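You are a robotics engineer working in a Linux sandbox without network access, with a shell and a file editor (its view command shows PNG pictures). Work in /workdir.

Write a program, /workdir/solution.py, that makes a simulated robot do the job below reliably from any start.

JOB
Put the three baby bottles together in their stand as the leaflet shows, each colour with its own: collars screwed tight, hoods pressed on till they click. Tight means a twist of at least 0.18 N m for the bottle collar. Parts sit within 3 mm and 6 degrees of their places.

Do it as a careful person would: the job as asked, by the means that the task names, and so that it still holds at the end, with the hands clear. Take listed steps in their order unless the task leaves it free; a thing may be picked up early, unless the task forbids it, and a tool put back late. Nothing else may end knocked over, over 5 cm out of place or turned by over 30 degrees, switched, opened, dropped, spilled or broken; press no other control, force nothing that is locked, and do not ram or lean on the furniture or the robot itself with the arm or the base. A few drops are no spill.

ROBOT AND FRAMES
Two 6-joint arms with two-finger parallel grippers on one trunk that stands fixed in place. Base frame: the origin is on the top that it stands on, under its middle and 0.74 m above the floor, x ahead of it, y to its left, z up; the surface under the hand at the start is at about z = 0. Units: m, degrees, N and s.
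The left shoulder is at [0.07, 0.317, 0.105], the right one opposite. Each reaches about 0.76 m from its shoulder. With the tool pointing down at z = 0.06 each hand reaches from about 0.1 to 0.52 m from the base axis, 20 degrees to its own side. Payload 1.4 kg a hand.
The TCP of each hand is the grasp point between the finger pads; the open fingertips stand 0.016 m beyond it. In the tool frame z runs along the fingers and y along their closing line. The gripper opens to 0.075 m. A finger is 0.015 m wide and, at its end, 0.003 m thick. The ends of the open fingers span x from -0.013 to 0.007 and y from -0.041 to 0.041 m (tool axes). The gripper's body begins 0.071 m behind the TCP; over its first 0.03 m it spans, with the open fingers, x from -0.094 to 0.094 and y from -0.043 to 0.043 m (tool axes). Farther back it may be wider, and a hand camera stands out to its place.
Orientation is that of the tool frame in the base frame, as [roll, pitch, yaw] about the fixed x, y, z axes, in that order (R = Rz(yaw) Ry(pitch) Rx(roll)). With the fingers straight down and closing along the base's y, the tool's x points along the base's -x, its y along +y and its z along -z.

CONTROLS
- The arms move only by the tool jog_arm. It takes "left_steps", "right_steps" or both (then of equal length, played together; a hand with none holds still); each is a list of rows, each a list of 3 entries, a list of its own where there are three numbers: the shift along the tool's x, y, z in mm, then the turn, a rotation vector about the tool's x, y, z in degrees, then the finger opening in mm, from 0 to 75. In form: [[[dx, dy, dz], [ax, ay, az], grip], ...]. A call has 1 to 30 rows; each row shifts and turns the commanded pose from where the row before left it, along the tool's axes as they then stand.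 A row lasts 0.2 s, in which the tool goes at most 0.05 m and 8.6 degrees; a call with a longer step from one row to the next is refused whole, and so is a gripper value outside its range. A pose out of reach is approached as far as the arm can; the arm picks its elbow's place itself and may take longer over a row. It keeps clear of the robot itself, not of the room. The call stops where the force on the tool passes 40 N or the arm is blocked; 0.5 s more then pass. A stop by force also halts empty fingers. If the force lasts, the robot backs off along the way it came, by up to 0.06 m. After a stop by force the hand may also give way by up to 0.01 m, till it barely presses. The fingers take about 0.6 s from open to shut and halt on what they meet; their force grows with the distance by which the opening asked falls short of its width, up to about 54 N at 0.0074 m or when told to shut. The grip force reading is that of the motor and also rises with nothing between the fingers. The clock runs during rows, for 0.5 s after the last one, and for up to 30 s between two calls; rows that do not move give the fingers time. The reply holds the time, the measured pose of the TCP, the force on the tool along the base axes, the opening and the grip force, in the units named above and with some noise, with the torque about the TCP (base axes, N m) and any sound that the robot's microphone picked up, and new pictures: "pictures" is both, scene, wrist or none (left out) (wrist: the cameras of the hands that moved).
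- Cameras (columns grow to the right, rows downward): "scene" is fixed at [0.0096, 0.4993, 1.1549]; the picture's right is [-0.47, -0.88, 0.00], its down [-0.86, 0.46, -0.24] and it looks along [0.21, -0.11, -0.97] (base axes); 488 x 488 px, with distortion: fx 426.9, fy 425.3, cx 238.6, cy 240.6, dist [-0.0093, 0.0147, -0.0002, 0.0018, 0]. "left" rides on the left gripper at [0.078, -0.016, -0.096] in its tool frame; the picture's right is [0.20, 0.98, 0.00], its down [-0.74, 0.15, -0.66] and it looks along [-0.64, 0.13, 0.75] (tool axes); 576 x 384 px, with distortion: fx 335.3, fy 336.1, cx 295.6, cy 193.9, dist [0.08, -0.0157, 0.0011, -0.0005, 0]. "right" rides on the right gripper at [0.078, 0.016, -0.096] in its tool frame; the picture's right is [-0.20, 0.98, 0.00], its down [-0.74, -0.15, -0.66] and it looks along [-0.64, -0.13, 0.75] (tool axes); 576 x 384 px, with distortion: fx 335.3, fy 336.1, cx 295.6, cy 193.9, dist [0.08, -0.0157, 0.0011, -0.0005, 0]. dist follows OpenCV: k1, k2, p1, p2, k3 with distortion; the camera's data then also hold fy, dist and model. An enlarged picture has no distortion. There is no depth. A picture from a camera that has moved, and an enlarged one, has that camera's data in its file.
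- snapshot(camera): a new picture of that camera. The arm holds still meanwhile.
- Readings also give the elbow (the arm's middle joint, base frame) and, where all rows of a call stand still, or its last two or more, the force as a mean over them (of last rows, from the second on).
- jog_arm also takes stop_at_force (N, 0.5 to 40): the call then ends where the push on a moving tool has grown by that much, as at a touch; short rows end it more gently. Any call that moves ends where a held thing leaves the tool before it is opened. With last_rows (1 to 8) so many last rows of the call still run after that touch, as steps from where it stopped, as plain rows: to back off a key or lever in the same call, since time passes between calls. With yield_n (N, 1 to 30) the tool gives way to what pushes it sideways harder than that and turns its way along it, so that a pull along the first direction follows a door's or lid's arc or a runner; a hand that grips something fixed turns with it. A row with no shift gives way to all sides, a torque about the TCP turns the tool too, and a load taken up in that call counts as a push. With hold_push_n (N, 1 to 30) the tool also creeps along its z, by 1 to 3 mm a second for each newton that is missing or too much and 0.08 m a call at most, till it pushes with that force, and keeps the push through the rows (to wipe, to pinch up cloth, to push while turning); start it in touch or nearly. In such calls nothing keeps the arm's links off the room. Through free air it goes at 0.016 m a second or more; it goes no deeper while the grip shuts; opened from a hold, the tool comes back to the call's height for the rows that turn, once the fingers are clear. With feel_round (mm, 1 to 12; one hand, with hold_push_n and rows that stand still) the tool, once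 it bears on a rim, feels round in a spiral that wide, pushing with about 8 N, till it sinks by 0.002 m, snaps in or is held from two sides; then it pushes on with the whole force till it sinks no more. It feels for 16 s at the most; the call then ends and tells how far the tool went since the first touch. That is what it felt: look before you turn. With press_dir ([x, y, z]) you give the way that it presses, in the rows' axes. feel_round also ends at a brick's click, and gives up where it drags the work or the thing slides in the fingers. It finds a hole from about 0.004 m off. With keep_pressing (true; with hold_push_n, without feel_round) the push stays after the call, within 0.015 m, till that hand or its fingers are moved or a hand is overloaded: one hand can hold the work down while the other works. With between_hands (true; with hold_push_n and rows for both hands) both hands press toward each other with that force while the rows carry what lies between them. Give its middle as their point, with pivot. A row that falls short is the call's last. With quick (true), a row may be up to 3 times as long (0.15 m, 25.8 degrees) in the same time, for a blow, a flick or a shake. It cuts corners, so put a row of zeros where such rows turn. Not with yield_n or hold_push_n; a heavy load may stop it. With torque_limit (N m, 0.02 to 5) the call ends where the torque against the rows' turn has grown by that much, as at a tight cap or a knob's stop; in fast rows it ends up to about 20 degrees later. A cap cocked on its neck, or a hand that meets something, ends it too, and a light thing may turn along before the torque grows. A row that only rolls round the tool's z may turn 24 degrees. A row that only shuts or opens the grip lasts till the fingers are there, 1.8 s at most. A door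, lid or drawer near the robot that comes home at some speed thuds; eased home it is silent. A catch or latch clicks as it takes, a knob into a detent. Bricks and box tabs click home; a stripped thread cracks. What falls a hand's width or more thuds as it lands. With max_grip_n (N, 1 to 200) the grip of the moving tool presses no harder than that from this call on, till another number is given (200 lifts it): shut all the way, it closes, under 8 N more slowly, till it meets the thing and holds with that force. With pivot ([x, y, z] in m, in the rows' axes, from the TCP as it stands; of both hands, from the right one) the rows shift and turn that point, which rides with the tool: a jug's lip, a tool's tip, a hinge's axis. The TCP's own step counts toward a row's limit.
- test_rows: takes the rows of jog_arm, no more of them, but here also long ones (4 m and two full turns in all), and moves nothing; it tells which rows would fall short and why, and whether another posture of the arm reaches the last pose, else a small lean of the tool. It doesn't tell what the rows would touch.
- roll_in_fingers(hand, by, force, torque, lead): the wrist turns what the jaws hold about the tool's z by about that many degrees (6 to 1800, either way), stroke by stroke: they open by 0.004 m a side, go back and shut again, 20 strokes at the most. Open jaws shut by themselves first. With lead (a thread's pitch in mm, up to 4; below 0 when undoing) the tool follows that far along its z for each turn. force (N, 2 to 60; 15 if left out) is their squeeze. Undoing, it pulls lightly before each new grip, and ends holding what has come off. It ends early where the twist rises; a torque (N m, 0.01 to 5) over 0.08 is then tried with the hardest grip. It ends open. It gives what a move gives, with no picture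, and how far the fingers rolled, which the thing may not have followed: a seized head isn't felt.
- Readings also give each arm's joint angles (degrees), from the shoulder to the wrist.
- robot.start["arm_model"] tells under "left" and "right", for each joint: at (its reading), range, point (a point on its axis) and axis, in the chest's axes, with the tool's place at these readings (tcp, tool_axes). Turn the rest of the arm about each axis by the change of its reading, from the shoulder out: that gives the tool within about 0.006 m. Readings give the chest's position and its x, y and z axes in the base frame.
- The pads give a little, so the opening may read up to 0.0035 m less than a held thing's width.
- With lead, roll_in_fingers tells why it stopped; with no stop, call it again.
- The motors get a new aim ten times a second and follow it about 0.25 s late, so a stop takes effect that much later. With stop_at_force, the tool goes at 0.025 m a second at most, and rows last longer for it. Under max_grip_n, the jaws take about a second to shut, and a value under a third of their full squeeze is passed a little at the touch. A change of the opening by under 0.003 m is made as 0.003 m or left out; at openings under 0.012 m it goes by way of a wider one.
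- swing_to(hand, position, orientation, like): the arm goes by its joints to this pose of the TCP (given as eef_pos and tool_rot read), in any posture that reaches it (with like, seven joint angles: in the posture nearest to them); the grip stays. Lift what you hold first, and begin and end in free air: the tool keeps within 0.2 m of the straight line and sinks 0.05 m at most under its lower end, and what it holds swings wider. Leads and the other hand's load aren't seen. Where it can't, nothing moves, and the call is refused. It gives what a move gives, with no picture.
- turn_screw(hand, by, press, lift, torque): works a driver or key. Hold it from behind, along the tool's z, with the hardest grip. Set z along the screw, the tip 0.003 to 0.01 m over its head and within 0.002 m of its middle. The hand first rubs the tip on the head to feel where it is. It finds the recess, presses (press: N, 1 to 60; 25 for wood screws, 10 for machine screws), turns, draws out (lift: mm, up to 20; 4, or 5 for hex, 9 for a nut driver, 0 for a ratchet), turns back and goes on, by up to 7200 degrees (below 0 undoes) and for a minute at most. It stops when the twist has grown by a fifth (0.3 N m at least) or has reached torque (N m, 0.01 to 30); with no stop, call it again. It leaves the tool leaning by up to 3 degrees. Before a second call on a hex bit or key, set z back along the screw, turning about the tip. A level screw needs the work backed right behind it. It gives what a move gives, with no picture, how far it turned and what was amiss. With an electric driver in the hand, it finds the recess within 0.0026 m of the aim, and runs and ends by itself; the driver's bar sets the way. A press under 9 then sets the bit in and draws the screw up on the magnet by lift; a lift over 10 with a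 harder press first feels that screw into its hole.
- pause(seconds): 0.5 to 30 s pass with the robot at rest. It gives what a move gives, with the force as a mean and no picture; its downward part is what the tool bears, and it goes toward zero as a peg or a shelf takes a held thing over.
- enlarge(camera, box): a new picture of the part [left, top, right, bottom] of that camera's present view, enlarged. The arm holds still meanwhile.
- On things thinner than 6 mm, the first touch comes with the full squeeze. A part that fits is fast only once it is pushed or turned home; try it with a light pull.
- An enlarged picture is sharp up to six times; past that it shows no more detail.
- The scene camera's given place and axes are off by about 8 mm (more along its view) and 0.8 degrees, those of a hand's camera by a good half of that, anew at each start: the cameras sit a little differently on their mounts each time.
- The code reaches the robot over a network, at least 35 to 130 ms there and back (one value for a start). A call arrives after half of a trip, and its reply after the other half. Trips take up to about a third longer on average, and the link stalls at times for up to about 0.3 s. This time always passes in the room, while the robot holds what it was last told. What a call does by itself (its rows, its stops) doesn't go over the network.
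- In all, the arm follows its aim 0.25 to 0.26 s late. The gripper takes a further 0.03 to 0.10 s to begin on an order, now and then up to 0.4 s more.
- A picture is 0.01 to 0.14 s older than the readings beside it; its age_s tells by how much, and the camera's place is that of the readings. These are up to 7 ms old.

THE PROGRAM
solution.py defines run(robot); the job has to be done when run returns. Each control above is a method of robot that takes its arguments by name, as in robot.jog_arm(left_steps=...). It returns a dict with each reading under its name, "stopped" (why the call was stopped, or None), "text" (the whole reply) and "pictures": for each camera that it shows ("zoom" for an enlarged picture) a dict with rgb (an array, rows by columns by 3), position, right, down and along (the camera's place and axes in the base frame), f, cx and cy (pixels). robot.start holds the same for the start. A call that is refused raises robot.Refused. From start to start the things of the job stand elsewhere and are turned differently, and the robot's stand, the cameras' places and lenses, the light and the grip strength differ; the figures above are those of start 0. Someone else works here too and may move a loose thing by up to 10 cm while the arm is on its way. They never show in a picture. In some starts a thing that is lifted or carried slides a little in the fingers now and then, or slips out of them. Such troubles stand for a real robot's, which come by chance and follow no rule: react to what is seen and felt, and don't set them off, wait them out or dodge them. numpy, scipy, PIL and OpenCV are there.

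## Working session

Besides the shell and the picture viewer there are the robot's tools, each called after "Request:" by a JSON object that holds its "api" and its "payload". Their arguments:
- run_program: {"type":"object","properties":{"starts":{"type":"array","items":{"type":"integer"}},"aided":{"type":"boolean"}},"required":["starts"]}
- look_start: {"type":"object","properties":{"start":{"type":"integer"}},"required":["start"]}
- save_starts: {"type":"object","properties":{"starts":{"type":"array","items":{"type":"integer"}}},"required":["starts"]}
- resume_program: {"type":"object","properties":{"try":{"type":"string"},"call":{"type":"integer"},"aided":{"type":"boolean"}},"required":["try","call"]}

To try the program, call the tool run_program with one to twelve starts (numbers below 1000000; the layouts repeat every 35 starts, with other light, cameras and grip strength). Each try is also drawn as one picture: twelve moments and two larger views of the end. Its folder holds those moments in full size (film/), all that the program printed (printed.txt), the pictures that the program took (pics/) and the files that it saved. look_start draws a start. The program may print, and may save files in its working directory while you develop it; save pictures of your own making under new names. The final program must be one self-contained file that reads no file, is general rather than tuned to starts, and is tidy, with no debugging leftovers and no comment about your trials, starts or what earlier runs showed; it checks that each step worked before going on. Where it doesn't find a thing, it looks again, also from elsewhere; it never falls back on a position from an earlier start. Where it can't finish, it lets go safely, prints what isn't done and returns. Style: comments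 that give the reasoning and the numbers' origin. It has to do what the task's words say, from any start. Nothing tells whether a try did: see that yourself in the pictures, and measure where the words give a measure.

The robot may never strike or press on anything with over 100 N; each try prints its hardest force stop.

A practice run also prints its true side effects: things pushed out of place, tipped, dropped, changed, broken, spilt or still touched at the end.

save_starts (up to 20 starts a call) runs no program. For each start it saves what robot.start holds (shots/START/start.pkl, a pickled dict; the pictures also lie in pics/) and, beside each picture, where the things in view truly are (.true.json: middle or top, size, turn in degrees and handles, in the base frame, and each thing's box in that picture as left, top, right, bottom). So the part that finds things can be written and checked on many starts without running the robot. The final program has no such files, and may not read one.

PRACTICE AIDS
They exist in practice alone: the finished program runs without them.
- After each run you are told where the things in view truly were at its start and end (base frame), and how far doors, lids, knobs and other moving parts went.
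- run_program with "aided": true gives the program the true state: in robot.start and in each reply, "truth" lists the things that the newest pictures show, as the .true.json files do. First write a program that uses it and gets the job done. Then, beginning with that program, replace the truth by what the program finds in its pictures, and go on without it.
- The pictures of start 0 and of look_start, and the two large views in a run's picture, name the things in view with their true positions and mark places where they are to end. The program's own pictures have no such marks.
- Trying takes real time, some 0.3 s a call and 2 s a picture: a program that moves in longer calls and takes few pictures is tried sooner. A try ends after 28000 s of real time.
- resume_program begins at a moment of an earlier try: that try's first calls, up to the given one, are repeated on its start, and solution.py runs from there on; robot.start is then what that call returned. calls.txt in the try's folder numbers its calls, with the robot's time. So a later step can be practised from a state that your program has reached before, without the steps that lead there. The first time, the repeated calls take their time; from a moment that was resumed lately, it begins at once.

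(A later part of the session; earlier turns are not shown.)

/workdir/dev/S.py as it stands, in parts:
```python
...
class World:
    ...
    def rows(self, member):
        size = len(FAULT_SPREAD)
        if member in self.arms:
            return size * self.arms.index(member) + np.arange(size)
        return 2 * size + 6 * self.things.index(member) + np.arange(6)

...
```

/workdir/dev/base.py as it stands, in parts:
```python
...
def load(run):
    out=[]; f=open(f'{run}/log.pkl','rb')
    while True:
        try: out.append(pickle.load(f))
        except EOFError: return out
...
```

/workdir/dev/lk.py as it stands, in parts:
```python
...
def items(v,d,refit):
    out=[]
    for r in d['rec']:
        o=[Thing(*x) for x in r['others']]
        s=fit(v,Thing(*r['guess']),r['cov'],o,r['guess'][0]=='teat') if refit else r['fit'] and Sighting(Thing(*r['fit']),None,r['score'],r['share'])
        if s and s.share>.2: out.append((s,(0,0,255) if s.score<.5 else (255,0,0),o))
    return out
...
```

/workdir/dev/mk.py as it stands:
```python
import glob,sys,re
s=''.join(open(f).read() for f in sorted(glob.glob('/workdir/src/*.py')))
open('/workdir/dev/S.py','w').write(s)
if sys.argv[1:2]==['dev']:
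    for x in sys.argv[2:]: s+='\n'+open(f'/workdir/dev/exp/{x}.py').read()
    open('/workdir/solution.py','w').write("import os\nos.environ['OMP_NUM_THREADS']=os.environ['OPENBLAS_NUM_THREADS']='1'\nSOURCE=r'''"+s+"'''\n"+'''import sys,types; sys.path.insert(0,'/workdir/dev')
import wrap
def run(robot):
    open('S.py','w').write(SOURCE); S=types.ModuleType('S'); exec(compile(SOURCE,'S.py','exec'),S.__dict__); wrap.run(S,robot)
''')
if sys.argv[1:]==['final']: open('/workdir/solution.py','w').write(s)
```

Request:
{"api": "run_program", "payload": {"starts": [3026,3011,3019,3032,3040,3010], "aided": true}}

```text
start 3026: the program ran to its end; ended at 909 s after 490 calls; force stops 1, the hardest at 40 N; side effects: none; picture: runs/068_start3026/film.png
truly, at the start (base frame, m): bottle stand middle [0.384, -0.101, 0.016], turned 13.0 degrees; baby bottle middle [0.367, 0.394, 0.063], turned -89.0 degrees; bottle vent middle [0.144, 0.419, 0.012], turned 84.0 degrees; bottle teat middle [0.277, 0.36, 0.027], turned -43.0 degrees; baby bottle middle [0.462, 0.392, 0.063], turned -30.0 degrees; bottle vent middle [0.389, 0.292, 0.02], turned 6.0 degrees; bottle teat middle [0.436, 0.164, 0.019], turned -153.0 degrees; bottle vent middle [0.375, 0.447, 0.016], turned -134.0 degrees; bottle teat middle [0.523, 0.307, 0.027], turned 90.0 degrees; bottle collar middle [0.448, -0.289, 0.022], turned -114.0 degrees; teat hood middle [0.328, -0.475, 0.03], turned 28.0 degrees; bottle collar middle [0.299, -0.325, 0.022], turned 177.0 degrees; teat hood middle [0.475, -0.375, 0.032], turned -171.0 degrees; bottle collar middle [0.477, -0.48, 0.019], turned 54.0 degrees; teat hood middle [0.202, -0.441, 0.029], turned 23.0 degrees; drying board middle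 [0.368, 0.329, 0.022], turned -89.0 degrees
truly, at the end (base frame, m): bottle stand middle [0.384, -0.101, 0.016], turned 13.0 degrees; baby bottle middle [0.299, -0.122, 0.064], turned -167.0 degrees; bottle vent middle [0.47, -0.082, 0.091], turned 69.0 degrees; bottle teat middle [0.3, -0.121, 0.147], turned -11.0 degrees; baby bottle middle [0.384, -0.101, 0.064], turned -106.0 degrees; bottle teat middle [0.385, -0.1, 0.147], turned -127.0 degrees; baby bottle middle [0.469, -0.082, 0.064], turned -5.0 degrees; bottle vent middle [0.385, -0.1, 0.091], turned 58.0 degrees; bottle teat middle [0.469, -0.082, 0.147], turned 152.0 degrees; bottle collar middle [0.448, -0.289, 0.022], turned -114.0 degrees; teat hood middle [0.328, -0.475, 0.03], turned 28.0 degrees; bottle collar middle [0.299, -0.325, 0.022], turned 177.0 degrees; teat hood middle [0.475, -0.375, 0.032], turned -171.0 degrees; bottle collar middle [0.477, -0.48, 0.019], turned 54.0 degrees; teat hood middle [0.202, -0.441, 0.029], turned 23.0 degrees; drip dish middle [0.095, 0.665, 0.023], turned -90.0 degrees
286 the left arm was dropped on purpose
297 the grip on the beige teat failed at 9 mm
END [4.0, 4.0, 4.0] MB 239 troubles 11 calls 490 robot 909 wall 903 cpu 77

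start 3011: the program ran to its end; ended at 678 s after 376 calls; force stops 1, the hardest at 40 N; side effects: none; picture: runs/068_start3011/film.png
truly, at the start (base frame, m): bottle stand middle [0.311, -0.221, 0.016], turned -153.0 degrees; baby bottle middle [0.315, 0.039, 0.063], turned -84.0 degrees; bottle vent middle [0.245, -0.053, 0.017], turned 168.0 degrees; bottle teat middle [0.202, 0.136, 0.023], turned 79.0 degrees; baby bottle middle [0.455, 0.182, 0.063], turned 14.0 degrees; baby bottle middle [0.206, 0.277, 0.026], turned 4.0 degrees; bottle vent middle [0.465, 0.014, 0.02], turned -56.0 degrees; bottle teat middle [0.53, -0.002, 0.027], turned -52.0 degrees; bottle collar middle [0.48, -0.435, 0.022], turned -71.0 degrees; teat hood middle [0.375, -0.646, 0.032], turned 25.0 degrees; bottle collar middle [0.276, -0.575, 0.022], turned 8.0 degrees; teat hood middle [0.449, -0.54, 0.032], turned 101.0 degrees; bottle collar middle [0.4, -0.426, 0.021], turned -10.0 degrees; teat hood middle [0.185, -0.662, 0.028], turned 166.0 degrees; drying board middle [0.375, 0.085, 0.022], turned -90.0 degrees; yellow towel middle [0.284, 0.496, 0.015], its own corners [[0.179, 0.369, 0.001], [0.37, 0.378, 0.002], [0.381, 0.619, 0.001], [0.188, 0.613, 0.001]], 33% lying open
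truly, at the end (base frame, m): bottle stand middle [0.31, -0.22, 0.016], turned -153.0 degrees; baby bottle middle [0.389, -0.18, 0.064], turned -102.0 degrees; bottle vent middle [0.389, -0.18, 0.091], turned 158.0 degrees; bottle teat middle [0.389, -0.18, 0.147], turned -41.0 degrees; baby bottle middle [0.31, -0.221, 0.064], turned -39.0 degrees; bottle vent middle [0.232, -0.26, 0.091], turned 96.0 degrees; bottle teat middle [0.311, -0.22, 0.147], turned 124.0 degrees; baby bottle middle [0.232, -0.259, 0.064], turned 138.0 degrees; bottle vent middle [0.311, -0.22, 0.091], turned 123.0 degrees; bottle teat middle [0.232, -0.26, 0.147], turned -80.0 degrees; bottle collar middle [0.48, -0.435, 0.022], turned -71.0 degrees; teat hood middle [0.375, -0.646, 0.032], turned 25.0 degrees; bottle collar middle [0.276, -0.575, 0.022], turned 8.0 degrees; teat hood middle [0.449, -0.54, 0.032], turned 101.0 degrees; bottle collar middle [0.4, -0.426, 0.021], turned -10.0 degrees; teat hood middle [0.185, -0.662, 0.028], turned 166.0 degrees
END [4.0, 4.0, 4.0] MB 236 troubles 3 calls 376 robot 678 wall 718 cpu 52

start 3019: the program ran to its end; ended at 1143 s after 589 calls; force stops 1, the hardest at 40 N; side effects: none; picture: runs/068_start3019/film.png
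truly, at the start (base frame, m): bottle stand middle [0.418, -0.152, 0.016], turned 85.0 degrees; baby bottle middle [0.395, 0.231, 0.063], turned -40.0 degrees; bottle vent middle [0.191, 0.071, 0.017], turned 118.0 degrees; bottle teat middle [0.292, 0.31, 0.023], turned 79.0 degrees; baby bottle middle [0.499, 0.282, 0.063], turned 132.0 degrees; bottle vent middle [0.337, 0.123, 0.02], turned 58.0 degrees; baby bottle middle [0.218, 0.377, 0.026], turned 178.0 degrees; bottle vent middle [0.48, 0.174, 0.02], turned 110.0 degrees; bottle teat middle [0.495, 0.073, 0.027], turned -52.0 degrees; bottle collar middle [0.493, -0.344, 0.022], turned -134.0 degrees; teat hood middle [0.329, -0.487, 0.032], turned -169.0 degrees; bottle collar middle [0.167, -0.389, 0.014], turned -116.0 degrees; teat hood middle [0.391, -0.581, 0.029], turned -83.0 degrees; bottle collar middle [0.354, -0.367, 0.022], turned 30.0 degrees; teat hood middle [0.256, -0.36, 0.032], turned -87.0 degrees; drying board middle [0.37, 0.172, 0.022], turned -93.0 degrees
truly, at the end (base frame, m): bottle stand middle [0.417, -0.152, 0.016], turned 85.0 degrees; baby bottle middle [0.41, -0.239, 0.064], turned -41.0 degrees; bottle vent middle [0.425, -0.063, 0.091], turned 50.0 degrees; bottle teat middle [0.411, -0.24, 0.147], turned 105.0 degrees; baby bottle middle [0.417, -0.152, 0.064], turned 95.0 degrees; bottle vent middle [0.41, -0.24, 0.091], turned 42.0 degrees; bottle teat middle [0.426, -0.064, 0.147], turned 63.0 degrees; baby bottle middle [0.426, -0.064, 0.064], turned 78.0 degrees; bottle vent middle [0.417, -0.152, 0.091], turned 93.0 degrees; bottle teat middle [0.417, -0.152, 0.147], turned -158.0 degrees; bottle collar middle [0.493, -0.344, 0.022], turned -134.0 degrees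; teat hood middle [0.329, -0.487, 0.032], turned -169.0 degrees; bottle collar middle [0.167, -0.389, 0.014], turned -116.0 degrees; teat hood middle [0.391, -0.581, 0.029], turned -83.0 degrees; bottle collar middle [0.354, -0.367, 0.022], turned 30.0 degrees; teat hood middle [0.256, -0.36, 0.032], turned -87.0 degrees
313 the right arm was dropped on purpose
330 the beige teat has slipped
END [4.0, 4.0, 4.0] MB 238 troubles 9 calls 589 robot 1143 wall 1200 cpu 172

start 3032: the program ran to its end; ended at 772 s after 446 calls; force stops 0; side effects: none; picture: runs/068_start3032/film.png
truly, at the start (base frame, m): bottle stand middle [0.321, 0.164, 0.016], turned -140.0 degrees; baby bottle middle [0.325, 0.55, 0.063], turned -90.0 degrees; bottle vent middle [0.061, 0.587, 0.012], turned -23.0 degrees; bottle teat middle [0.254, 0.537, 0.027], turned 132.0 degrees; baby bottle middle [0.451, 0.392, 0.063], turned 135.0 degrees; bottle vent middle [0.37, 0.459, 0.02], turned -143.0 degrees; bottle teat middle [0.437, 0.574, 0.027], turned 78.0 degrees; baby bottle middle [0.092, 0.455, 0.055], turned -28.0 degrees; bottle vent middle [0.299, 0.372, 0.016], turned 132.0 degrees; bottle teat middle [0.339, 0.622, 0.023], turned -141.0 degrees; bottle collar middle [0.393, -0.261, 0.022], turned 83.0 degrees; teat hood middle [0.492, -0.143, 0.03], turned 65.0 degrees; bottle collar middle [0.154, -0.111, 0.02], turned 135.0 degrees; teat hood middle [0.396, -0.165, 0.032], turned -150.0 degrees; bottle collar middle [0.307, -0.016, 0.019], turned 97.0 degrees; teat hood middle [0.211, -0.234, 0.032], turned 55.0 degrees
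truly, at the end (base frame, m): bottle stand middle [0.321, 0.164, 0.016], turned -140.0 degrees; baby bottle middle [0.388, 0.22, 0.064], turned -118.0 degrees; bottle vent middle [0.321, 0.164, 0.091], turned 139.0 degrees; bottle teat middle [0.321, 0.163, 0.147], turned 89.0 degrees; baby bottle middle [0.321, 0.164, 0.064], turned 95.0 degrees; bottle vent middle [0.253, 0.107, 0.091], turned 77.0 degrees; bottle teat middle [0.388, 0.22, 0.147], turned 33.0 degrees; baby bottle middle [0.253, 0.107, 0.064], turned -155.0 degrees; bottle vent middle [0.388, 0.22, 0.091], turned 39.0 degrees; bottle teat middle [0.253, 0.107, 0.147], turned 112.0 degrees; bottle collar middle [0.393, -0.261, 0.022], turned 83.0 degrees; teat hood middle [0.492, -0.143, 0.03], turned 65.0 degrees; bottle collar middle [0.154, -0.111, 0.02], turned 135.0 degrees; teat hood middle [0.396, -0.165, 0.032], turned -150.0 degrees; bottle collar middle [0.307, -0.016, 0.019], turned 97.0 degrees; teat hood middle [0.211, -0.234, 0.032], turned 55.0 degrees
288 the left arm was dropped on purpose
330 the left arm was dropped on purpose
END [4.0, 4.0, 4.0] MB 235 troubles 6 calls 446 robot 772 wall 840 cpu 86

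start 3040: the program ran to its end; ended at 1077 s after 558 calls; force stops 0; side effects: none; picture: runs/068_start3040/film.png
truly, at the start (base frame, m): bottle stand middle [0.425, 0.161, 0.016], turned 54.0 degrees; baby bottle middle [0.401, 0.582, 0.063], turned 147.0 degrees; bottle vent middle [0.225, 0.418, 0.016], turned -77.0 degrees; bottle teat middle [0.079, 0.451, 0.019], turned 138.0 degrees; baby bottle middle [0.527, 0.578, 0.063], turned 23.0 degrees; bottle vent middle [0.317, 0.441, 0.02], turned 148.0 degrees; bottle teat middle [0.423, 0.371, 0.027], turned -95.0 degrees; baby bottle middle [0.259, 0.687, 0.026], turned 6.0 degrees; bottle vent middle [0.424, 0.5, 0.02], turned 162.0 degrees; bottle teat middle [0.512, 0.354, 0.024], turned 147.0 degrees; bottle collar middle [0.547, -0.094, 0.02], turned -153.0 degrees; teat hood middle [0.365, -0.062, 0.032], turned -158.0 degrees; bottle collar middle [0.268, -0.153, 0.022], turned -19.0 degrees; teat hood middle [0.438, -0.28, 0.029], turned 169.0 degrees; bottle collar middle [0.446, -0.118, 0.022], turned 120.0 degrees; teat hood middle [0.286, -0.262, 0.032], turned 175.0 degrees
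truly, at the end (base frame, m): bottle stand middle [0.425, 0.161, 0.016], turned 54.0 degrees; bottle teat middle [0.427, 0.161, 0.147], turned -42.0 degrees; baby bottle middle [0.426, 0.161, 0.064], turned -24.0 degrees; bottle vent middle [0.477, 0.231, 0.091], turned 8.0 degrees; baby bottle middle [0.477, 0.231, 0.064], turned -109.0 degrees; bottle teat middle [0.477, 0.232, 0.147], turned -107.0 degrees; teat hood middle [0.365, -0.062, 0.032], turned -158.0 degrees; bottle collar middle [0.268, -0.153, 0.022], turned -19.0 degrees; teat hood middle [0.438, -0.28, 0.029], turned 169.0 degrees; bottle collar middle [0.446, -0.118, 0.022], turned 120.0 degrees; teat hood middle [0.286, -0.262, 0.032], turned 175.0 degrees; drying board middle [0.379, 0.485, 0.022], turned -90.0 degrees; drip dish middle [0.095, 0.865, 0.023], turned -90.0 degrees; wooden knob middle [0.008, 0.865, 0.028], turned -90.0 degrees
299 the left arm was dropped on purpose
313 the left arm was stopped in row 5 (left hand): the held thing left the tool; the 
END [4.0, 4.0, 4.0] MB 233 troubles 12 calls 558 robot 1076 wall 1115 cpu 166

start 3010: the program ran to its end; ended at 1215 s after 627 calls; force stops 0; side effects: none; picture: runs/068_start3010/film.png
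truly, at the start (base frame, m): bottle stand middle [0.337, 0.267, 0.016], turned 121.0 degrees; baby bottle middle [0.331, 0.673, 0.063], turned 135.0 degrees; bottle vent middle [0.236, 0.507, 0.02], turned -145.0 degrees; bottle teat middle [0.188, 0.723, 0.023], turned -23.0 degrees; baby bottle middle [0.569, 0.601, 0.026], turned 82.0 degrees; bottle vent middle [0.307, 0.524, 0.02], turned 27.0 degrees; bottle teat middle [0.427, 0.466, 0.027], turned 158.0 degrees; baby bottle middle [0.089, 0.481, 0.055], turned -1.0 degrees; bottle teat middle [0.4, 0.543, 0.027], turned -141.0 degrees; bottle collar middle [0.457, 0.007, 0.022], turned -13.0 degrees; teat hood middle [0.317, -0.183, 0.029], turned 140.0 degrees; bottle collar middle [0.163, -0.026, 0.02], turned 31.0 degrees; teat hood middle [0.405, -0.125, 0.032], turned -81.0 degrees; bottle collar middle [0.325, 0.0, 0.022], turned -107.0 degrees; teat hood middle [0.245, -0.059, 0.032], turned -102.0 degrees; drying board middle [0.325, 0.585, 0.022], turned -90.0 degrees
truly, at the end (base frame, m): bottle stand middle [0.337, 0.267, 0.016], turned 121.0 degrees; baby bottle middle [0.382, 0.191, 0.064], turned 63.0 degrees; bottle vent middle [0.337, 0.268, 0.091], turned -173.0 degrees; bottle teat middle [0.292, 0.343, 0.147], turned -95.0 degrees; baby bottle middle [0.337, 0.268, 0.064], turned 175.0 degrees; bottle vent middle [0.291, 0.343, 0.091], turned 80.0 degrees; bottle teat middle [0.383, 0.19, 0.147], turned -124.0 degrees; baby bottle middle [0.291, 0.343, 0.064], turned -108.0 degrees; bottle vent middle [0.383, 0.191, 0.091], turned 153.0 degrees; bottle teat middle [0.338, 0.268, 0.147], turned -118.0 degrees; bottle collar middle [0.457, 0.007, 0.022], turned -13.0 degrees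; bottle collar middle [0.163, -0.026, 0.02], turned 31.0 degrees; bottle collar middle [0.325, 0.0, 0.022], turned -107.0 degrees; teat hood middle [0.245, -0.059, 0.032], turned -102.0 degrees; drying board middle [0.333, 0.591, 0.022], turned -90.0 degrees
193 the right arm was stopped in row 10 (right hand): the held thing left the tool; t
234 the left arm was stopped in row 5 (left hand): the held thing left the tool; the 
END [4.0, 4.0, 4.0] MB 238 troubles 9 calls 627 robot 1215 wall 1191 cpu 145
```

```bash
cd /workdir; python3 dev/mk.py final; cmp solution.py old/solution_ctx20a.py && echo restored
```

```text
restored
```

```bash
cd /workdir; cat dev/stops.py | head -40; for s in 3026 3011 3019; do echo == $s; grep -n -i "force" runs/068_start$s/calls.txt | grep -i -v "stop_at_force" | cut -c1-260 | head; grep -v "  look" runs/068_start$s/trace.txt | grep -i "trouble\|DROP" | cut -c1-200; done
```

```text
"hard stops and reach refusals of runs"
import sys; sys.path.insert(0,'/workdir/dev')
from lk import *
import re
def own(side,q):
    balls=hand_balls(side,.04); p,R=forward(0,q); hand,links=p[:,None]+balls[:,:3]@R.swapaxes(1,2),link_balls(0,q)
    return (np.min([norm(hand-links[:,k,None],axis=-1) for k in range(5)],0)-.05-balls[:,3]).min(1)
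for run in sorted(glob.glob(f'/workdir/runs/{sys.argv[1]}*')):
    try: f=open(run+'/plays.pkl','rb')
    except OSError: continue
    P={}
    while True:
        try: r=pickle.load(f); P[r['n']]=r
        except Exception: break
    for n,name,k,d in load(run):
        if name!='jog_arm': continue
        t=d['text']; s=d['stopped'] or ''; r=P[max(x for x in P if x<=n)]
        if 'out of reach' in t or 'blocked' in s or 'passed its limit' in s and 'max_grip_n' not in k and 'stop_at_force' not in k and len(r['aims']):
            why=re.search(r'\(row \d+: ([^)]*)',t); print(run[-11:],n,r['side'][0],r['by'],why.group(1) if why else s[30:120],deg(r['m1']).round().astype(int),'own %.3f'%own(r['side'],r['m1'][None])[0],r['F'])
== 3026
[284 535s] DROP beige teat row 1 of 12
[286 538s] trouble: the left arm was dropped on purpose
[297 556s] trouble: the grip on the beige teat failed at 9 mm
[363 666s] DROP beige teat row 1 of 10
[365 669s] trouble: the right arm was dropped on purpose
[377 698s] trouble: the beige teat is no longer where it was
[396 747s] trouble: the left arm was stopped in row 4 (left hand): the held thing left the tool; the commanded pose is now the measured one
[397 748s] DROP beige teat row 4 of 22
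[399 753s] trouble: the left arm was dropped on purpose
[415 794s] trouble: the left arm was stopped in row 2 (left hand): the force on the tool passed its limit at 40 N (the readings are from after the stop); the commanded pose is now the measured one
[435 830s] trouble: the left arm was stopped in row 5 (left hand): the held thing left the tool; the commanded pose is now the measured one
== 3011
== 3019
[311 565s] DROP beige teat row 1 of 11
[313 569s] trouble: the right arm was dropped on purpose
[330 605s] trouble: the beige teat has slipped
[345 635s] DROP beige teat row 2 of 9
[347 640s] trouble: the left arm was dropped on purpose
[376 714s] trouble: the grip on the beige teat failed at 10 mm
[396 748s] DROP beige teat row 0 of 16
[398 752s] trouble: the left arm was dropped on purpose
[436 837s] trouble: the right arm was stopped in row 3 (right hand): the held thing left the tool; the commanded pose is now the measured one
```

View /workdir/runs/068_start3040/film.png

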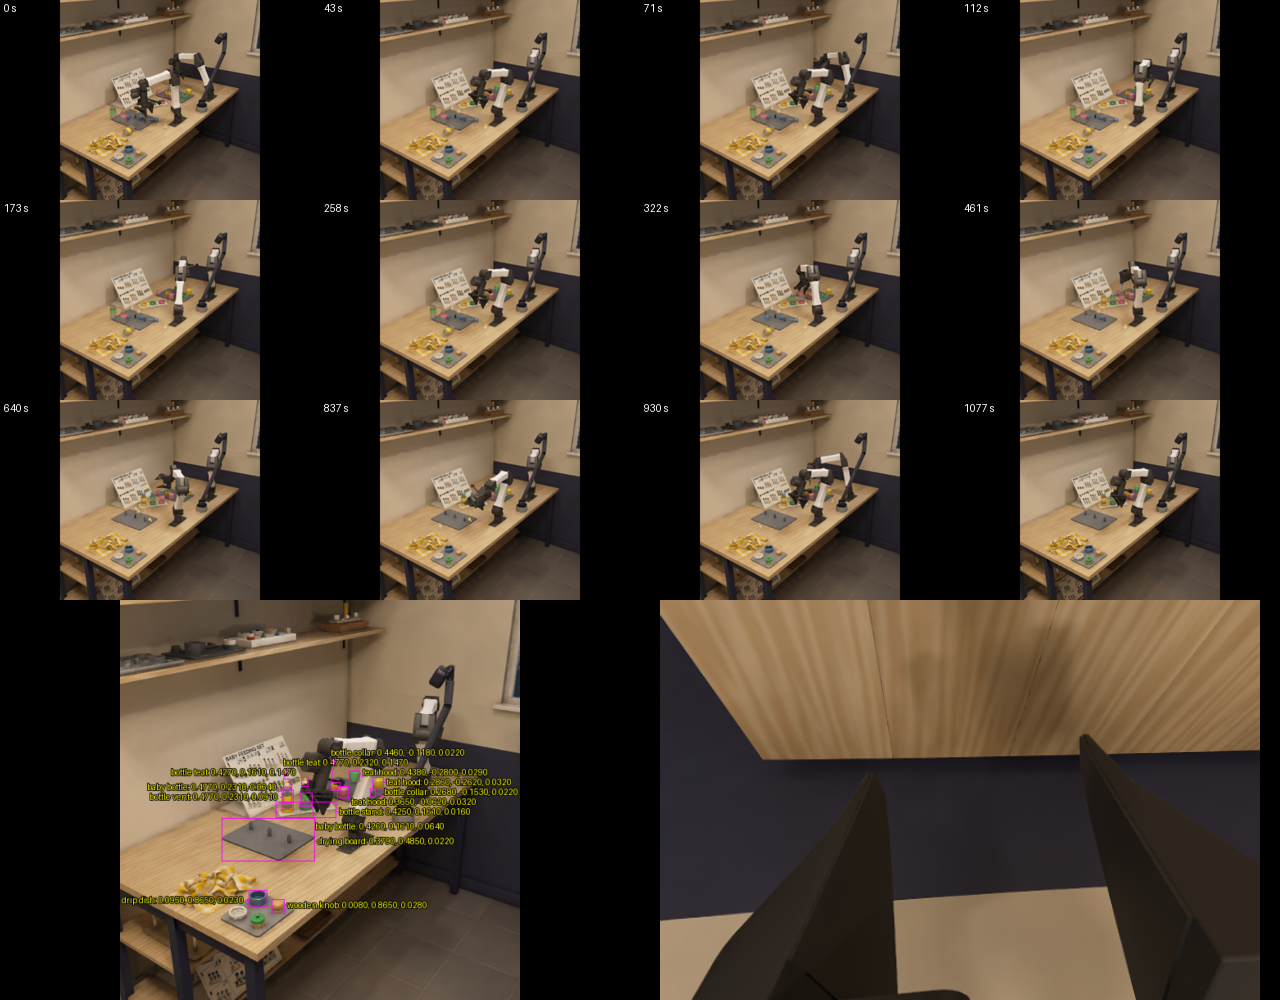

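```bash
cd /workdir; python3 - <<'EOF'
import sys,glob; sys.path.insert(0,'dev')
from lk import *
L=load('runs/068_start3040')
for n,name,k,d in L[-14:]:
    T=[(t['name'].split()[-1],np.round(t['centre'],3).tolist(),t.get('tilt')) for t in d.get('truth',[]) if 'teat' in t['name'].split()[-1]]
    if T: print(n,T)
for run in sorted(glob.glob('runs/068_*')+glob.glob('runs/067_*')+glob.glob('runs/066_*')):
    L=load(run)
    for n,name,k,d in L:
        s=d.get('stopped') or ''
        if 'passed its limit' in s and 'stop_at_force' not in k:
            side='left' if 'left_steps' in k else 'right'; rows=k[side+'_steps']
            print(run[-13:],n,side,len(rows),'rows',np.round(rows[0][0],1),rows[0][2],{a:b for a,b in k.items() if 'steps' not in a},'open',d[side+'_opening'],'F',d[side+'_ft_force'],'p',d[side+'_eef_pos'],d[side+'_tool_rot'],s[:60])
EOF
awk -F'[][ ]' '$2>=403 && $2<=422' runs/068_start3026/trace.txt | cut -c1-230
```

```text
545 [('teat', [0.427, 0.161, 0.147], 0), ('teat', [0.373, 0.09, 0.147], 0), ('teat', [0.478, 0.232, 0.151], 2)]
546 [('teat', [0.427, 0.161, 0.147], 0), ('teat', [0.373, 0.09, 0.147], 0), ('teat', [0.48, 0.232, 0.153], 1)]
547 [('teat', [0.427, 0.161, 0.147], 0), ('teat', [0.373, 0.09, 0.147], 0), ('teat', [0.48, 0.232, 0.154], 1)]
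548 [('teat', [0.427, 0.161, 0.147], 0), ('teat', [0.373, 0.09, 0.147], 0), ('teat', [0.477, 0.232, 0.152], 1)]
549 [('teat', [0.427, 0.161, 0.147], 0), ('teat', [0.373, 0.09, 0.147], 0), ('teat', [0.479, 0.232, 0.153], 2)]
550 [('teat', [0.427, 0.161, 0.147], 0), ('teat', [0.373, 0.09, 0.147], 0), ('teat', [0.479, 0.232, 0.153], 2)]
551 [('teat', [0.427, 0.161, 0.147], 0), ('teat', [0.373, 0.09, 0.147], 0), ('teat', [0.48, 0.232, 0.154], 1)]
552 [('teat', [0.427, 0.161, 0.147], 0), ('teat', [0.373, 0.09, 0.147], 0), ('teat', [0.48, 0.232, 0.154], 1)]
553 [('teat', [0.427, 0.161, 0.147], 0), ('teat', [0.373, 0.09, 0.147], 0), ('teat', [0.479, 0.232, 0.153], 1)]
554 [('teat', [0.427, 0.161, 0.147], 0), ('teat', [0.373, 0.09, 0.147], 0), ('teat', [0.481, 0.233, 0.149], 1)]
555 [('teat', [0.427, 0.161, 0.147], 0), ('teat', [0.373, 0.09, 0.147], 0), ('teat', [0.477, 0.232, 0.147], 0)]
556 [('teat', [0.427, 0.161, 0.147], 0), ('teat', [0.373, 0.09, 0.147], 0), ('teat', [0.477, 0.232, 0.147], 0)]
557 [('teat', [0.427, 0.161, 0.147], 0), ('teat', [0.373, 0.09, 0.147], 0), ('teat', [0.477, 0.232, 0.147], 0)]
558 [('teat', [0.427, 0.161, 0.147], 0), ('teat', [0.373, 0.09, 0.147], 0), ('teat', [0.477, 0.232, 0.147], 0)]
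066_start3023 444 left 2 rows [0. 0. 0.] 9.5 {'max_grip_n': 12} open 0.011 F [-0.9, 0.5, 1.3] p [0.2578, 0.4516, 0.0382] [174.2, 10.1, 117.3] stopped in row 1 (left hand): the force on the tool passed i
066_start3023 463 left 2 rows [0. 0. 0.] 9.5 {'max_grip_n': 12} open 0.0163 F [-0.4, -1.0, -1.6] p [0.0129, 0.5279, 0.0403] [-179.5, 37.5, -2.3] stopped in row 2 (left hand): the force on the tool passed i
068_start3011 289 right 1 rows [0. 0. 0.] 9.5 {} open 0.0132 F [0.8, 0.6, -0.2] p [0.3883, 0.0199, 0.0452] [177.2, 24.8, -138.8] stopped in row 1 (right hand): the force on the tool passed 
068_start3019 573 right 2 rows [0. 0. 0.] 9.5 {'max_grip_n': 12} open 0.011 F [-0.6, -0.8, 1.4] p [0.1861, 0.0, 0.0393] [179.1, 25.9, -112.6] stopped in row 1 (right hand): the force on the tool passed 
068_start3026 415 left 7 rows [ -9.4  -2.  -13.1] 9.5 {} open 0.0099 F [1.4, 0.8, 5.1] p [0.2738, 0.3655, 0.0443] [178.8, 34.3, 112.5] stopped in row 2 (left hand): the force on the tool passed i
[404 769s]   look r  inspect<suppose gr84/6 yr85/6 pc85/5 gc91/3 bv97/6 e(-0.1,0.4,0.3) t1/0 gb62/10 yb66/10 bt86/7 bt49/10! -beige teat
[407 782s]   look l  inspect<find bt95/10
[407 782s] grip beige teat [0.27 0.36 0.02] axis [ 0.01 -0.    1.  ] left lean 35 h 31 q [ 32.  -5. 130.  61.  34. 100.] 0.2s
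[409 786s]   look l  check<pick pb69/10 bt97/3 e(0.1,-0.2,2.2) t1/0
[412 790s]   look l  check<pick pr84/4 pb71/8 bt92/10 e(0.0,-0.1,2.3) t1/0
[415 794s] trouble: the left arm was stopped in row 2 (left hand): the force on the tool passed its limit at 40 N (the readings are from after the stop); the commanded pose is now the measured one
[416 796s] back_out [0.27 0.37 0.05]
[417 797s] back_out [0.27 0.36 0.1 ]
[417 797s] set_down beige teat
[419 802s]   look l  watch<set_down bt*61/7 e(-1.2,1.6,3.7) t4/1 gr91/5 pr90/6 yr83/4 pc90/10 gc94/10 gh80/6 bv91/3 gb94/6 pb94/10 +beige teat[0.41 0.02 0.01]
[422 808s] let_go off [0.   0.   0.19] F [-0.5  1.4  1.5] stopped in row 3 (left hand): the force on the too
```

```bash
cd /workdir; cat src/45*.py; cat src/47*.py
```

```text
# ------------------------------------------------------------------------------ driving an arm

# Measured on the joints: their stiffness (N m/rad), how far friction makes each trail its aim
# (a little under the mean, so as never to overdo it), and the most that it is off in free air.
STIFFNESS = np.array([350, 350, 350, 20, 12, 10])
FRICTION = rad([.03, .13, .1, .42, .36, .44])
SLOP = rad([.7, .8, 1, 1.4, 1, 1.1])


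class Arm:
    """One arm. Poses and postures are the true ones, that is the readings put right by `faults`."""

    def __init__(self, robot, side):
        self.robot, self.side = robot, side
        self.faults = np.zeros(len(FAULT_SPREAD))
        self.faults[PLAY] = USUAL_PLAY
        self.slack = np.zeros(6)                    # which flank of its play each joint rests on
        self.drag = np.zeros(6)                     # which way its motor pulls against friction
        self.grip, self.heard, self.halt, self.wood = OPEN, "", None, None
        self.load, self.gripped = None, None        # the held part, and its pose when it was gripped
        self.goal, self.shunned = None, []          # the posture that it works at, and those that led to trouble
        self.barred = []                            # postures at which its guard or a collision has stopped it
        self.read(robot.start)
        self.aim = self.motors.copy()               # the posture that the motors were last given
        p, R = forward(BASE[side], self.motors)
        place, axes = camera_pose(robot.start["pictures"][side])
        self.mount = R.T @ (place - p), R.T @ axes

    def read(self, reply):
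        self.reply = reply
        self.heard += str(reply.get("heard") or "")
        j = self.reading("joint angles")
        self.motors = rad([j[0], j[1], j[3], j[4], j[5] - 90, j[6]])
        if self.side == "left":
            self.motors *= [-1, 1, 1, 1, -1, -1]
        # The pose is given more finely than the joint angles are.
        fine = inverse(BASE[self.side], self.reading("eef_pos"),
                       Rotation.from_euler("xyz", rad(self.reading("tool_rot"))).as_matrix())
        if abs(fine - self.motors).max() < .003:
            self.motors = fine
        self.opening = float(self.reading("opening"))

    def reading(self, name):
        return np.array(self.reply[f"{self.side}_{name}"])

    def posture(self):
        return self.motors + joint_error(self.motors, self.slack, self.faults)

    def foot(self, faults=None):
        return BASE[self.side] + (self.faults if faults is None else faults)[..., FOOT]

    def pose(self):
        return forward(self.foot(), self.posture())

    def camera(self, faults=None):
        """The camera's true place and axes on the tool."""
        faults = self.faults if faults is None else faults
        return self.mount[0] + faults[..., MOUNT_SHIFT], turn(faults[..., MOUNT_TURN]) @ self.mount[1]

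    def snapshot(self):
        return View(self, self.robot.snapshot(camera=self.side)["pictures"][self.side])

    def motors_for(self, q):
        return q - joint_error(q - self.faults[OFFSET], 0, self.faults)

    def leeway(self, q):
        """How far (rad) each posture of a stack is from the ends of the joints; -1 if there is none."""
        m = q - self.faults[OFFSET]
        room = np.minimum(m - LOWEST[self.side], HIGHEST[self.side] - m)
        room[..., 2] = np.minimum(room[..., 2], m[..., 2] - FOREARM_BEND - rad(12))     # arm stretched
        return np.nan_to_num(room.min(-1), nan=-1)

    def bars(self, q):
        """Which postures of a stack are near one at which it has been stopped."""
        return (norm(q[..., None, :] - np.reshape(self.barred, (-1, 6)), axis=-1) < .3).any(-1)

    def balls(self):
        return hand_balls(self.side, max(self.opening, self.grip), self.load)

    def play(self, aims, rest=2, **options):
        """Send the motors through these postures; True if nothing stopped them."""
        way, before = [self.aim], self.motors
        for aim in aims:
            if np.isnan(aim).any():
                raise Trouble(f"the {self.side} arm does not reach")
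            way += list(steps_between(way[-1], aim, .048, rad(8.3)))
        way = np.array(way + rest * way[-1:])
        p, R = forward(0, way)
        back = R[:-1].swapaxes(1, 2)
        rows = [[shift.tolist(), angle.tolist(), 1000 * self.grip] for shift, angle in
                zip(1000 * apply(back, np.diff(p, axis=0)), deg(turn_of(back @ R[1:])))]
        for first in range(0, len(rows), 30):
            try:
                self.read(self.robot.jog_arm(**{f"{self.side}_steps": rows[first:first + 30]}, **options))
            except self.robot.Refused as refusal:
                self.aim = way[first]
                raise Trouble(f"the robot refused a move: {refusal}")
            self.halt = self.reply["stopped"] or "out of reach" * ("out of reach" in self.reply["text"])
            if self.halt:
                break
        if "row's line" in self.halt:               # after a touch the aim stays on the way, else it is the posture
            way = np.linspace(way[:-1], way[1:], 16, axis=1).reshape(-1, 6)
            way = way[:1 + norm(forward(0, way)[0] - forward(0, self.motors)[0], axis=1).argmin()]
        elif self.halt:
            way = self.motors[None]
        for step in np.diff(way, axis=0):
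            self.drag = np.clip(self.drag + step / FRICTION, -1, 1)
        self.aim, self.drag = way[-1], self.drag * (len(way) > 1)
        # A joint rests on the flank that its last sizeable move pushed it to.
        way = np.array([before, *way[1:]])
        for j in range(6):
            far = np.nonzero(abs(way[:, j] - self.motors[j]) > SLOP[j])[0]
            moved = self.motors[j] - way[far[-1] if len(far) else 0, j]
            self.slack[j] = np.clip(self.slack[j] - moved / rad(.12), -1, 1)
        return not self.halt

    def expect(self, through):
        if not through:
            raise Trouble(f"the {self.side} arm was {self.halt}")

    def follow(self, corners):
        """Go through true postures in free air, each joint straight from one to the next."""
        aims = [self.aim]
        for q in corners:
            aims += list(steps_between(aims[-1], self.motors_for(q), .046, rad(8)))
        # Half steps at both ends keep the start and the stop soft.
        if len(aims) > 3:
            aims = [aims[0], .6 * aims[0] + .4 * aims[1], *aims[1:-1], .3 * aims[-2] + .7 * aims[-1], aims[-1]]
        self.expect(self.play(aims[1:]))
        self.rebase()

    def rebase(self):
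        """Rows are steps from an aim that no reading tells, and a stop blurs it. In free air it leads
        the motors by about their friction, so the idea of it is drawn that way."""
        self.aim = self.aim - .6 * (self.aim - self.motors - FRICTION * self.drag)

    def slide(self, p, R, step=.015, **options):
        """Move straight to a pose, `step` in each row; True if nothing stopped it."""
        now, (p0, R0) = self.posture(), self.pose()
        w = turn_of(R @ R0.T)
        t = np.linspace(0, 1, int(max(norm(p - p0) / step, norm(w) / min(6 * step, .12))) + 2)[1:, None]
        q = inverse(self.foot(), p0 + t * (p - p0), turn(t * w) @ R0)
        if self.leeway(q).min() < -.02:
            raise Trouble(f"the {self.side} arm does not reach")
        # The motors' lag behind their aim is carried along, or the tool would swerve by as much,
        # and a joint that turns back first has to cross its friction and its play.
        lag, sense = self.aim - self.motors_for(now), np.sign(np.diff(q, axis=0, prepend=now[None]))
        crossing = FRICTION * (sense - self.drag) + self.faults[PLAY] * (sense + self.slack)
        lag = lag + t * (np.clip(lag, -SLOP, SLOP) - lag) + crossing * ramp(abs(q - now), rad(.03), rad(.15))
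        return self.play(self.motors_for(q) + lag, **options)

    def settle(self, p, R, within=.0009, tries=4):
        """Slide to a pose again and again, till the readings say that the tool is there. Every move
        lands some 0.4 mm off at random, so the height, which matters least, is judged mildly."""
        for _ in range(tries):
            now, R_now = self.pose()
            if norm((now - p) * [1, 1, .4]) < within and norm(turn_of(R_now.T @ R)) < 20 * within:
                break
            self.expect(self.slide(p, R, .012, rest=1))

    def yielding(self, q, point, force):
        """How far the joints give in these postures while a point on the tool pushes down. Aiming
        beyond by just that makes the push upright; a deeper aim alone would push along the hand."""
        p, R = forward(self.foot(), q)
        return -force * jacobian(self.foot(), q, p + R @ point)[..., 2] / STIFFNESS

    def set_grip(self, opening, force=200):
        """The jaws may begin late and overshoot on rubber, so this waits till they stand still."""
        self.grip = opening
        self.play([], max_grip_n=force)
        for _ in range(3):
            before = self.opening
            if opening > .02 and abs(before - opening) < .002:
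                break
            self.play([], rest=1)
            if abs(before - self.opening) < .0005:
                break


# ------------------------------------------------------------------------------ ways to hold a part
# A grip is the part's pose in tool axes. The jaws close across its axis, which passes between the
# pads at `height` and is leant against the tool by some angle: at 0 the tool comes straight from
# above, at positive leans its camera hangs low beside the part and sees it from the side.

Handling = namedtuple("Handling", "heights lowest force leans best seat clear entry drop")
# heights: where it may be gripped (m), best first. Gripped below `lowest`, it can't be put in its seat.
# force: of the grip (N), gentle on rubber and thin plastic.
# leans, best: the leans (degrees) at which the part is put in its seat, and the one preferred.
# seat: its foot's height over the ring's or bottle's. Over that seat: the height at which it clears
# what stands there, at which it enters its close fit, and at which it is let go (below 0: pushed).
# The fingertips stand up to 9 mm below a vent's flange, so it is let go before they meet the
# bottle's mouth, and its cone guides it in.
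HANDLING = {"bottle": Handling((.068, .045, .016), .038, 20, (10, 60), 18, .001, .036, .022, -.002),
            "vent": Handling((.075, .036, .012), .06, 15, (-70, 70), 35, .0405, .078, .014, .01),
            "teat": Handling((.031,), 0, 12, (10, 50), 25, .1195, .018, .004, 0),
            "collar": Handling((.0135, .005), 0, 30, (10, 45), 25, .1045, .059, .0175, -.002),
            "hood": Handling((.028, .038, .007), .018, 20, (10, 50), 25, .118, .046, .007, -.003)}
PADS = np.array([-.002, 0, .007])                   # the middle of the fingers' flat ends
TIPS = np.array([.005, 0, .016])                    # their leading edge
SPARE, SNUG = .017, .009                            # the jaws open this much wider than the part; in a nook, this
LIFT = .05                                          # parts are neared and lifted over this height
AZIMUTHS = rad(np.arange(0, 360, 10))
FEASIBLE = .15                                      # see `ease`: 1.5 degrees of joint, 2 mm of space


def grip_on(part, lean, height=None, pads=PADS):
    axis = about(1, rad(lean)) @ -UP
    return Thing(part.kind, part.colour, pads - (height or HANDLING[part.kind].heights[0]) * axis, axis)


def lean_of(grip):
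    return deg(np.arctan2(-grip.axis[0], -grip.axis[2]))


def height_of(grip):
    return (PADS - grip.place) @ grip.axis


def width_of(grip):
    bulk = BULK[grip.kind]
    return 2 * next((r for r, _, top in bulk if 1000 * height_of(grip) < top), bulk[-1][0]) / 1000


def fits_hand(grip):
    """Whether the part keeps clear of the palm, and of the fingers where it is wider than at the pads."""
    balls = hand_balls("left", width_of(grip))
    return Room([grip]).gap(balls[:, :3], balls[:, 3]) > -.0015


def lowest_finger(R, opening):
    """How far the fingers reach below the TCP."""
    balls = FINGER_BALLS + [0, opening / 2, 0, 0]
    return (balls[:, 3] + abs(R[..., 2, 1:2]) * balls[:, 1] - R[..., 2, ::2] @ balls[:, :3:2].T).max(-1)


def tool_for(grip, place, axis, R):
    """The tool's pose, turned as little from R as may be, that has the gripped part at this pose."""
    R = swing(R @ grip.axis, axis) @ R
    return place - R @ grip.place, R


def upward(R):
    """The nearest way to straight up that leaves a part midway between open jaws."""
    return unit(UP - R[..., 1] * R[..., 2:, 1])


def ease(arm, room, grip, places, axes, rise, opening=None):
    """How easily the hand has this grip on a part at these poses, and `rise` above them, for each
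    turn round the part's axis: 1 with 10 degrees of each joint and 15 mm of space to spare, 0 with
    none. Returns that and the tool's axes."""
    R = frame(axes)[:, None] @ about(2, AZIMUTHS) @ swing(grip.axis, UP)
    p = places[:, None] - R @ grip.place
    postures = [inverse(arm.foot(), p + lift * upward(R), R) for lift in (0, rise)]
    score = np.minimum(*map(arm.leeway, postures)) / rad(10)
    score = np.minimum(score, (.6 - abs(R[..., 2, 1])) / .15)       # jaws within 35 degrees of level
    opening = width_of(grip) + SPARE if opening is None else opening
    shut = hand_balls(arm.side, width_of(grip))[:2 * len(FINGER_BALLS)]      # nothing else may come between
    # Where the fingers would reach below the part they can grip it up to 5 mm higher.
    bottoms = np.array([[Thing(grip.kind, None, *pose).lowest()[2]] for pose in zip(places, axes)])
    score = np.minimum(score, (p[..., 2] - lowest_finger(R, opening) - bottoms + .006) / .006)
    hand = hand_balls(arm.side, opening)
    for q, balls in zip(postures, (np.r_[hand, shut], hand)):
        possible = score > FEASIBLE
        if possible.any():
            gaps = room.gap_at(arm.foot(), q[possible], balls)
            score[possible] = np.minimum(score[possible], gaps / .015)
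    for q in arm.shunned:
        halved = np.minimum(score, (np.minimum(score, 1) + FEASIBLE) / 2)
        score = np.where(norm(postures[1] - q, axis=-1) < .4, halved, score)
    score = np.where(arm.bars(np.array(postures)).any(0), 0, score)
    # Among easy ones, the roomier is taken, with level jaws, a straight wrist and an elbow not quite folded.
    elbow, wrist = np.nan_to_num(postures[0][..., 2]), np.nan_to_num(postures[0][..., 4])
    folded = ramp(elbow, rad(130), rad(150))
    liking = .05 * np.minimum(score, 2) - .3 * abs(R[..., 2, 1]) - .1 * abs(wrist) - .2 * folded
    return np.clip(score, 0, 1) * (1 + liking), R


def lookouts(arm):
    """Postures, drawn at random, in which the camera looks down past raised fingers."""
    q = CHANCE.uniform(rad([-110, -35, 50, 25, -55, -110]), rad([110, 55, 135, 82, 55, 110]), (60000, 6))
    p, R = forward(arm.foot(), q)
    eye, looking = p + R @ arm.mount[0], R @ arm.mount[1][:, 2]
    return q[(looking[:, 2] < -.45) & (p[:, 2] > .16) & (eye[:, 2] > .19) & (eye[:, 2] < .38)][:2500]
```

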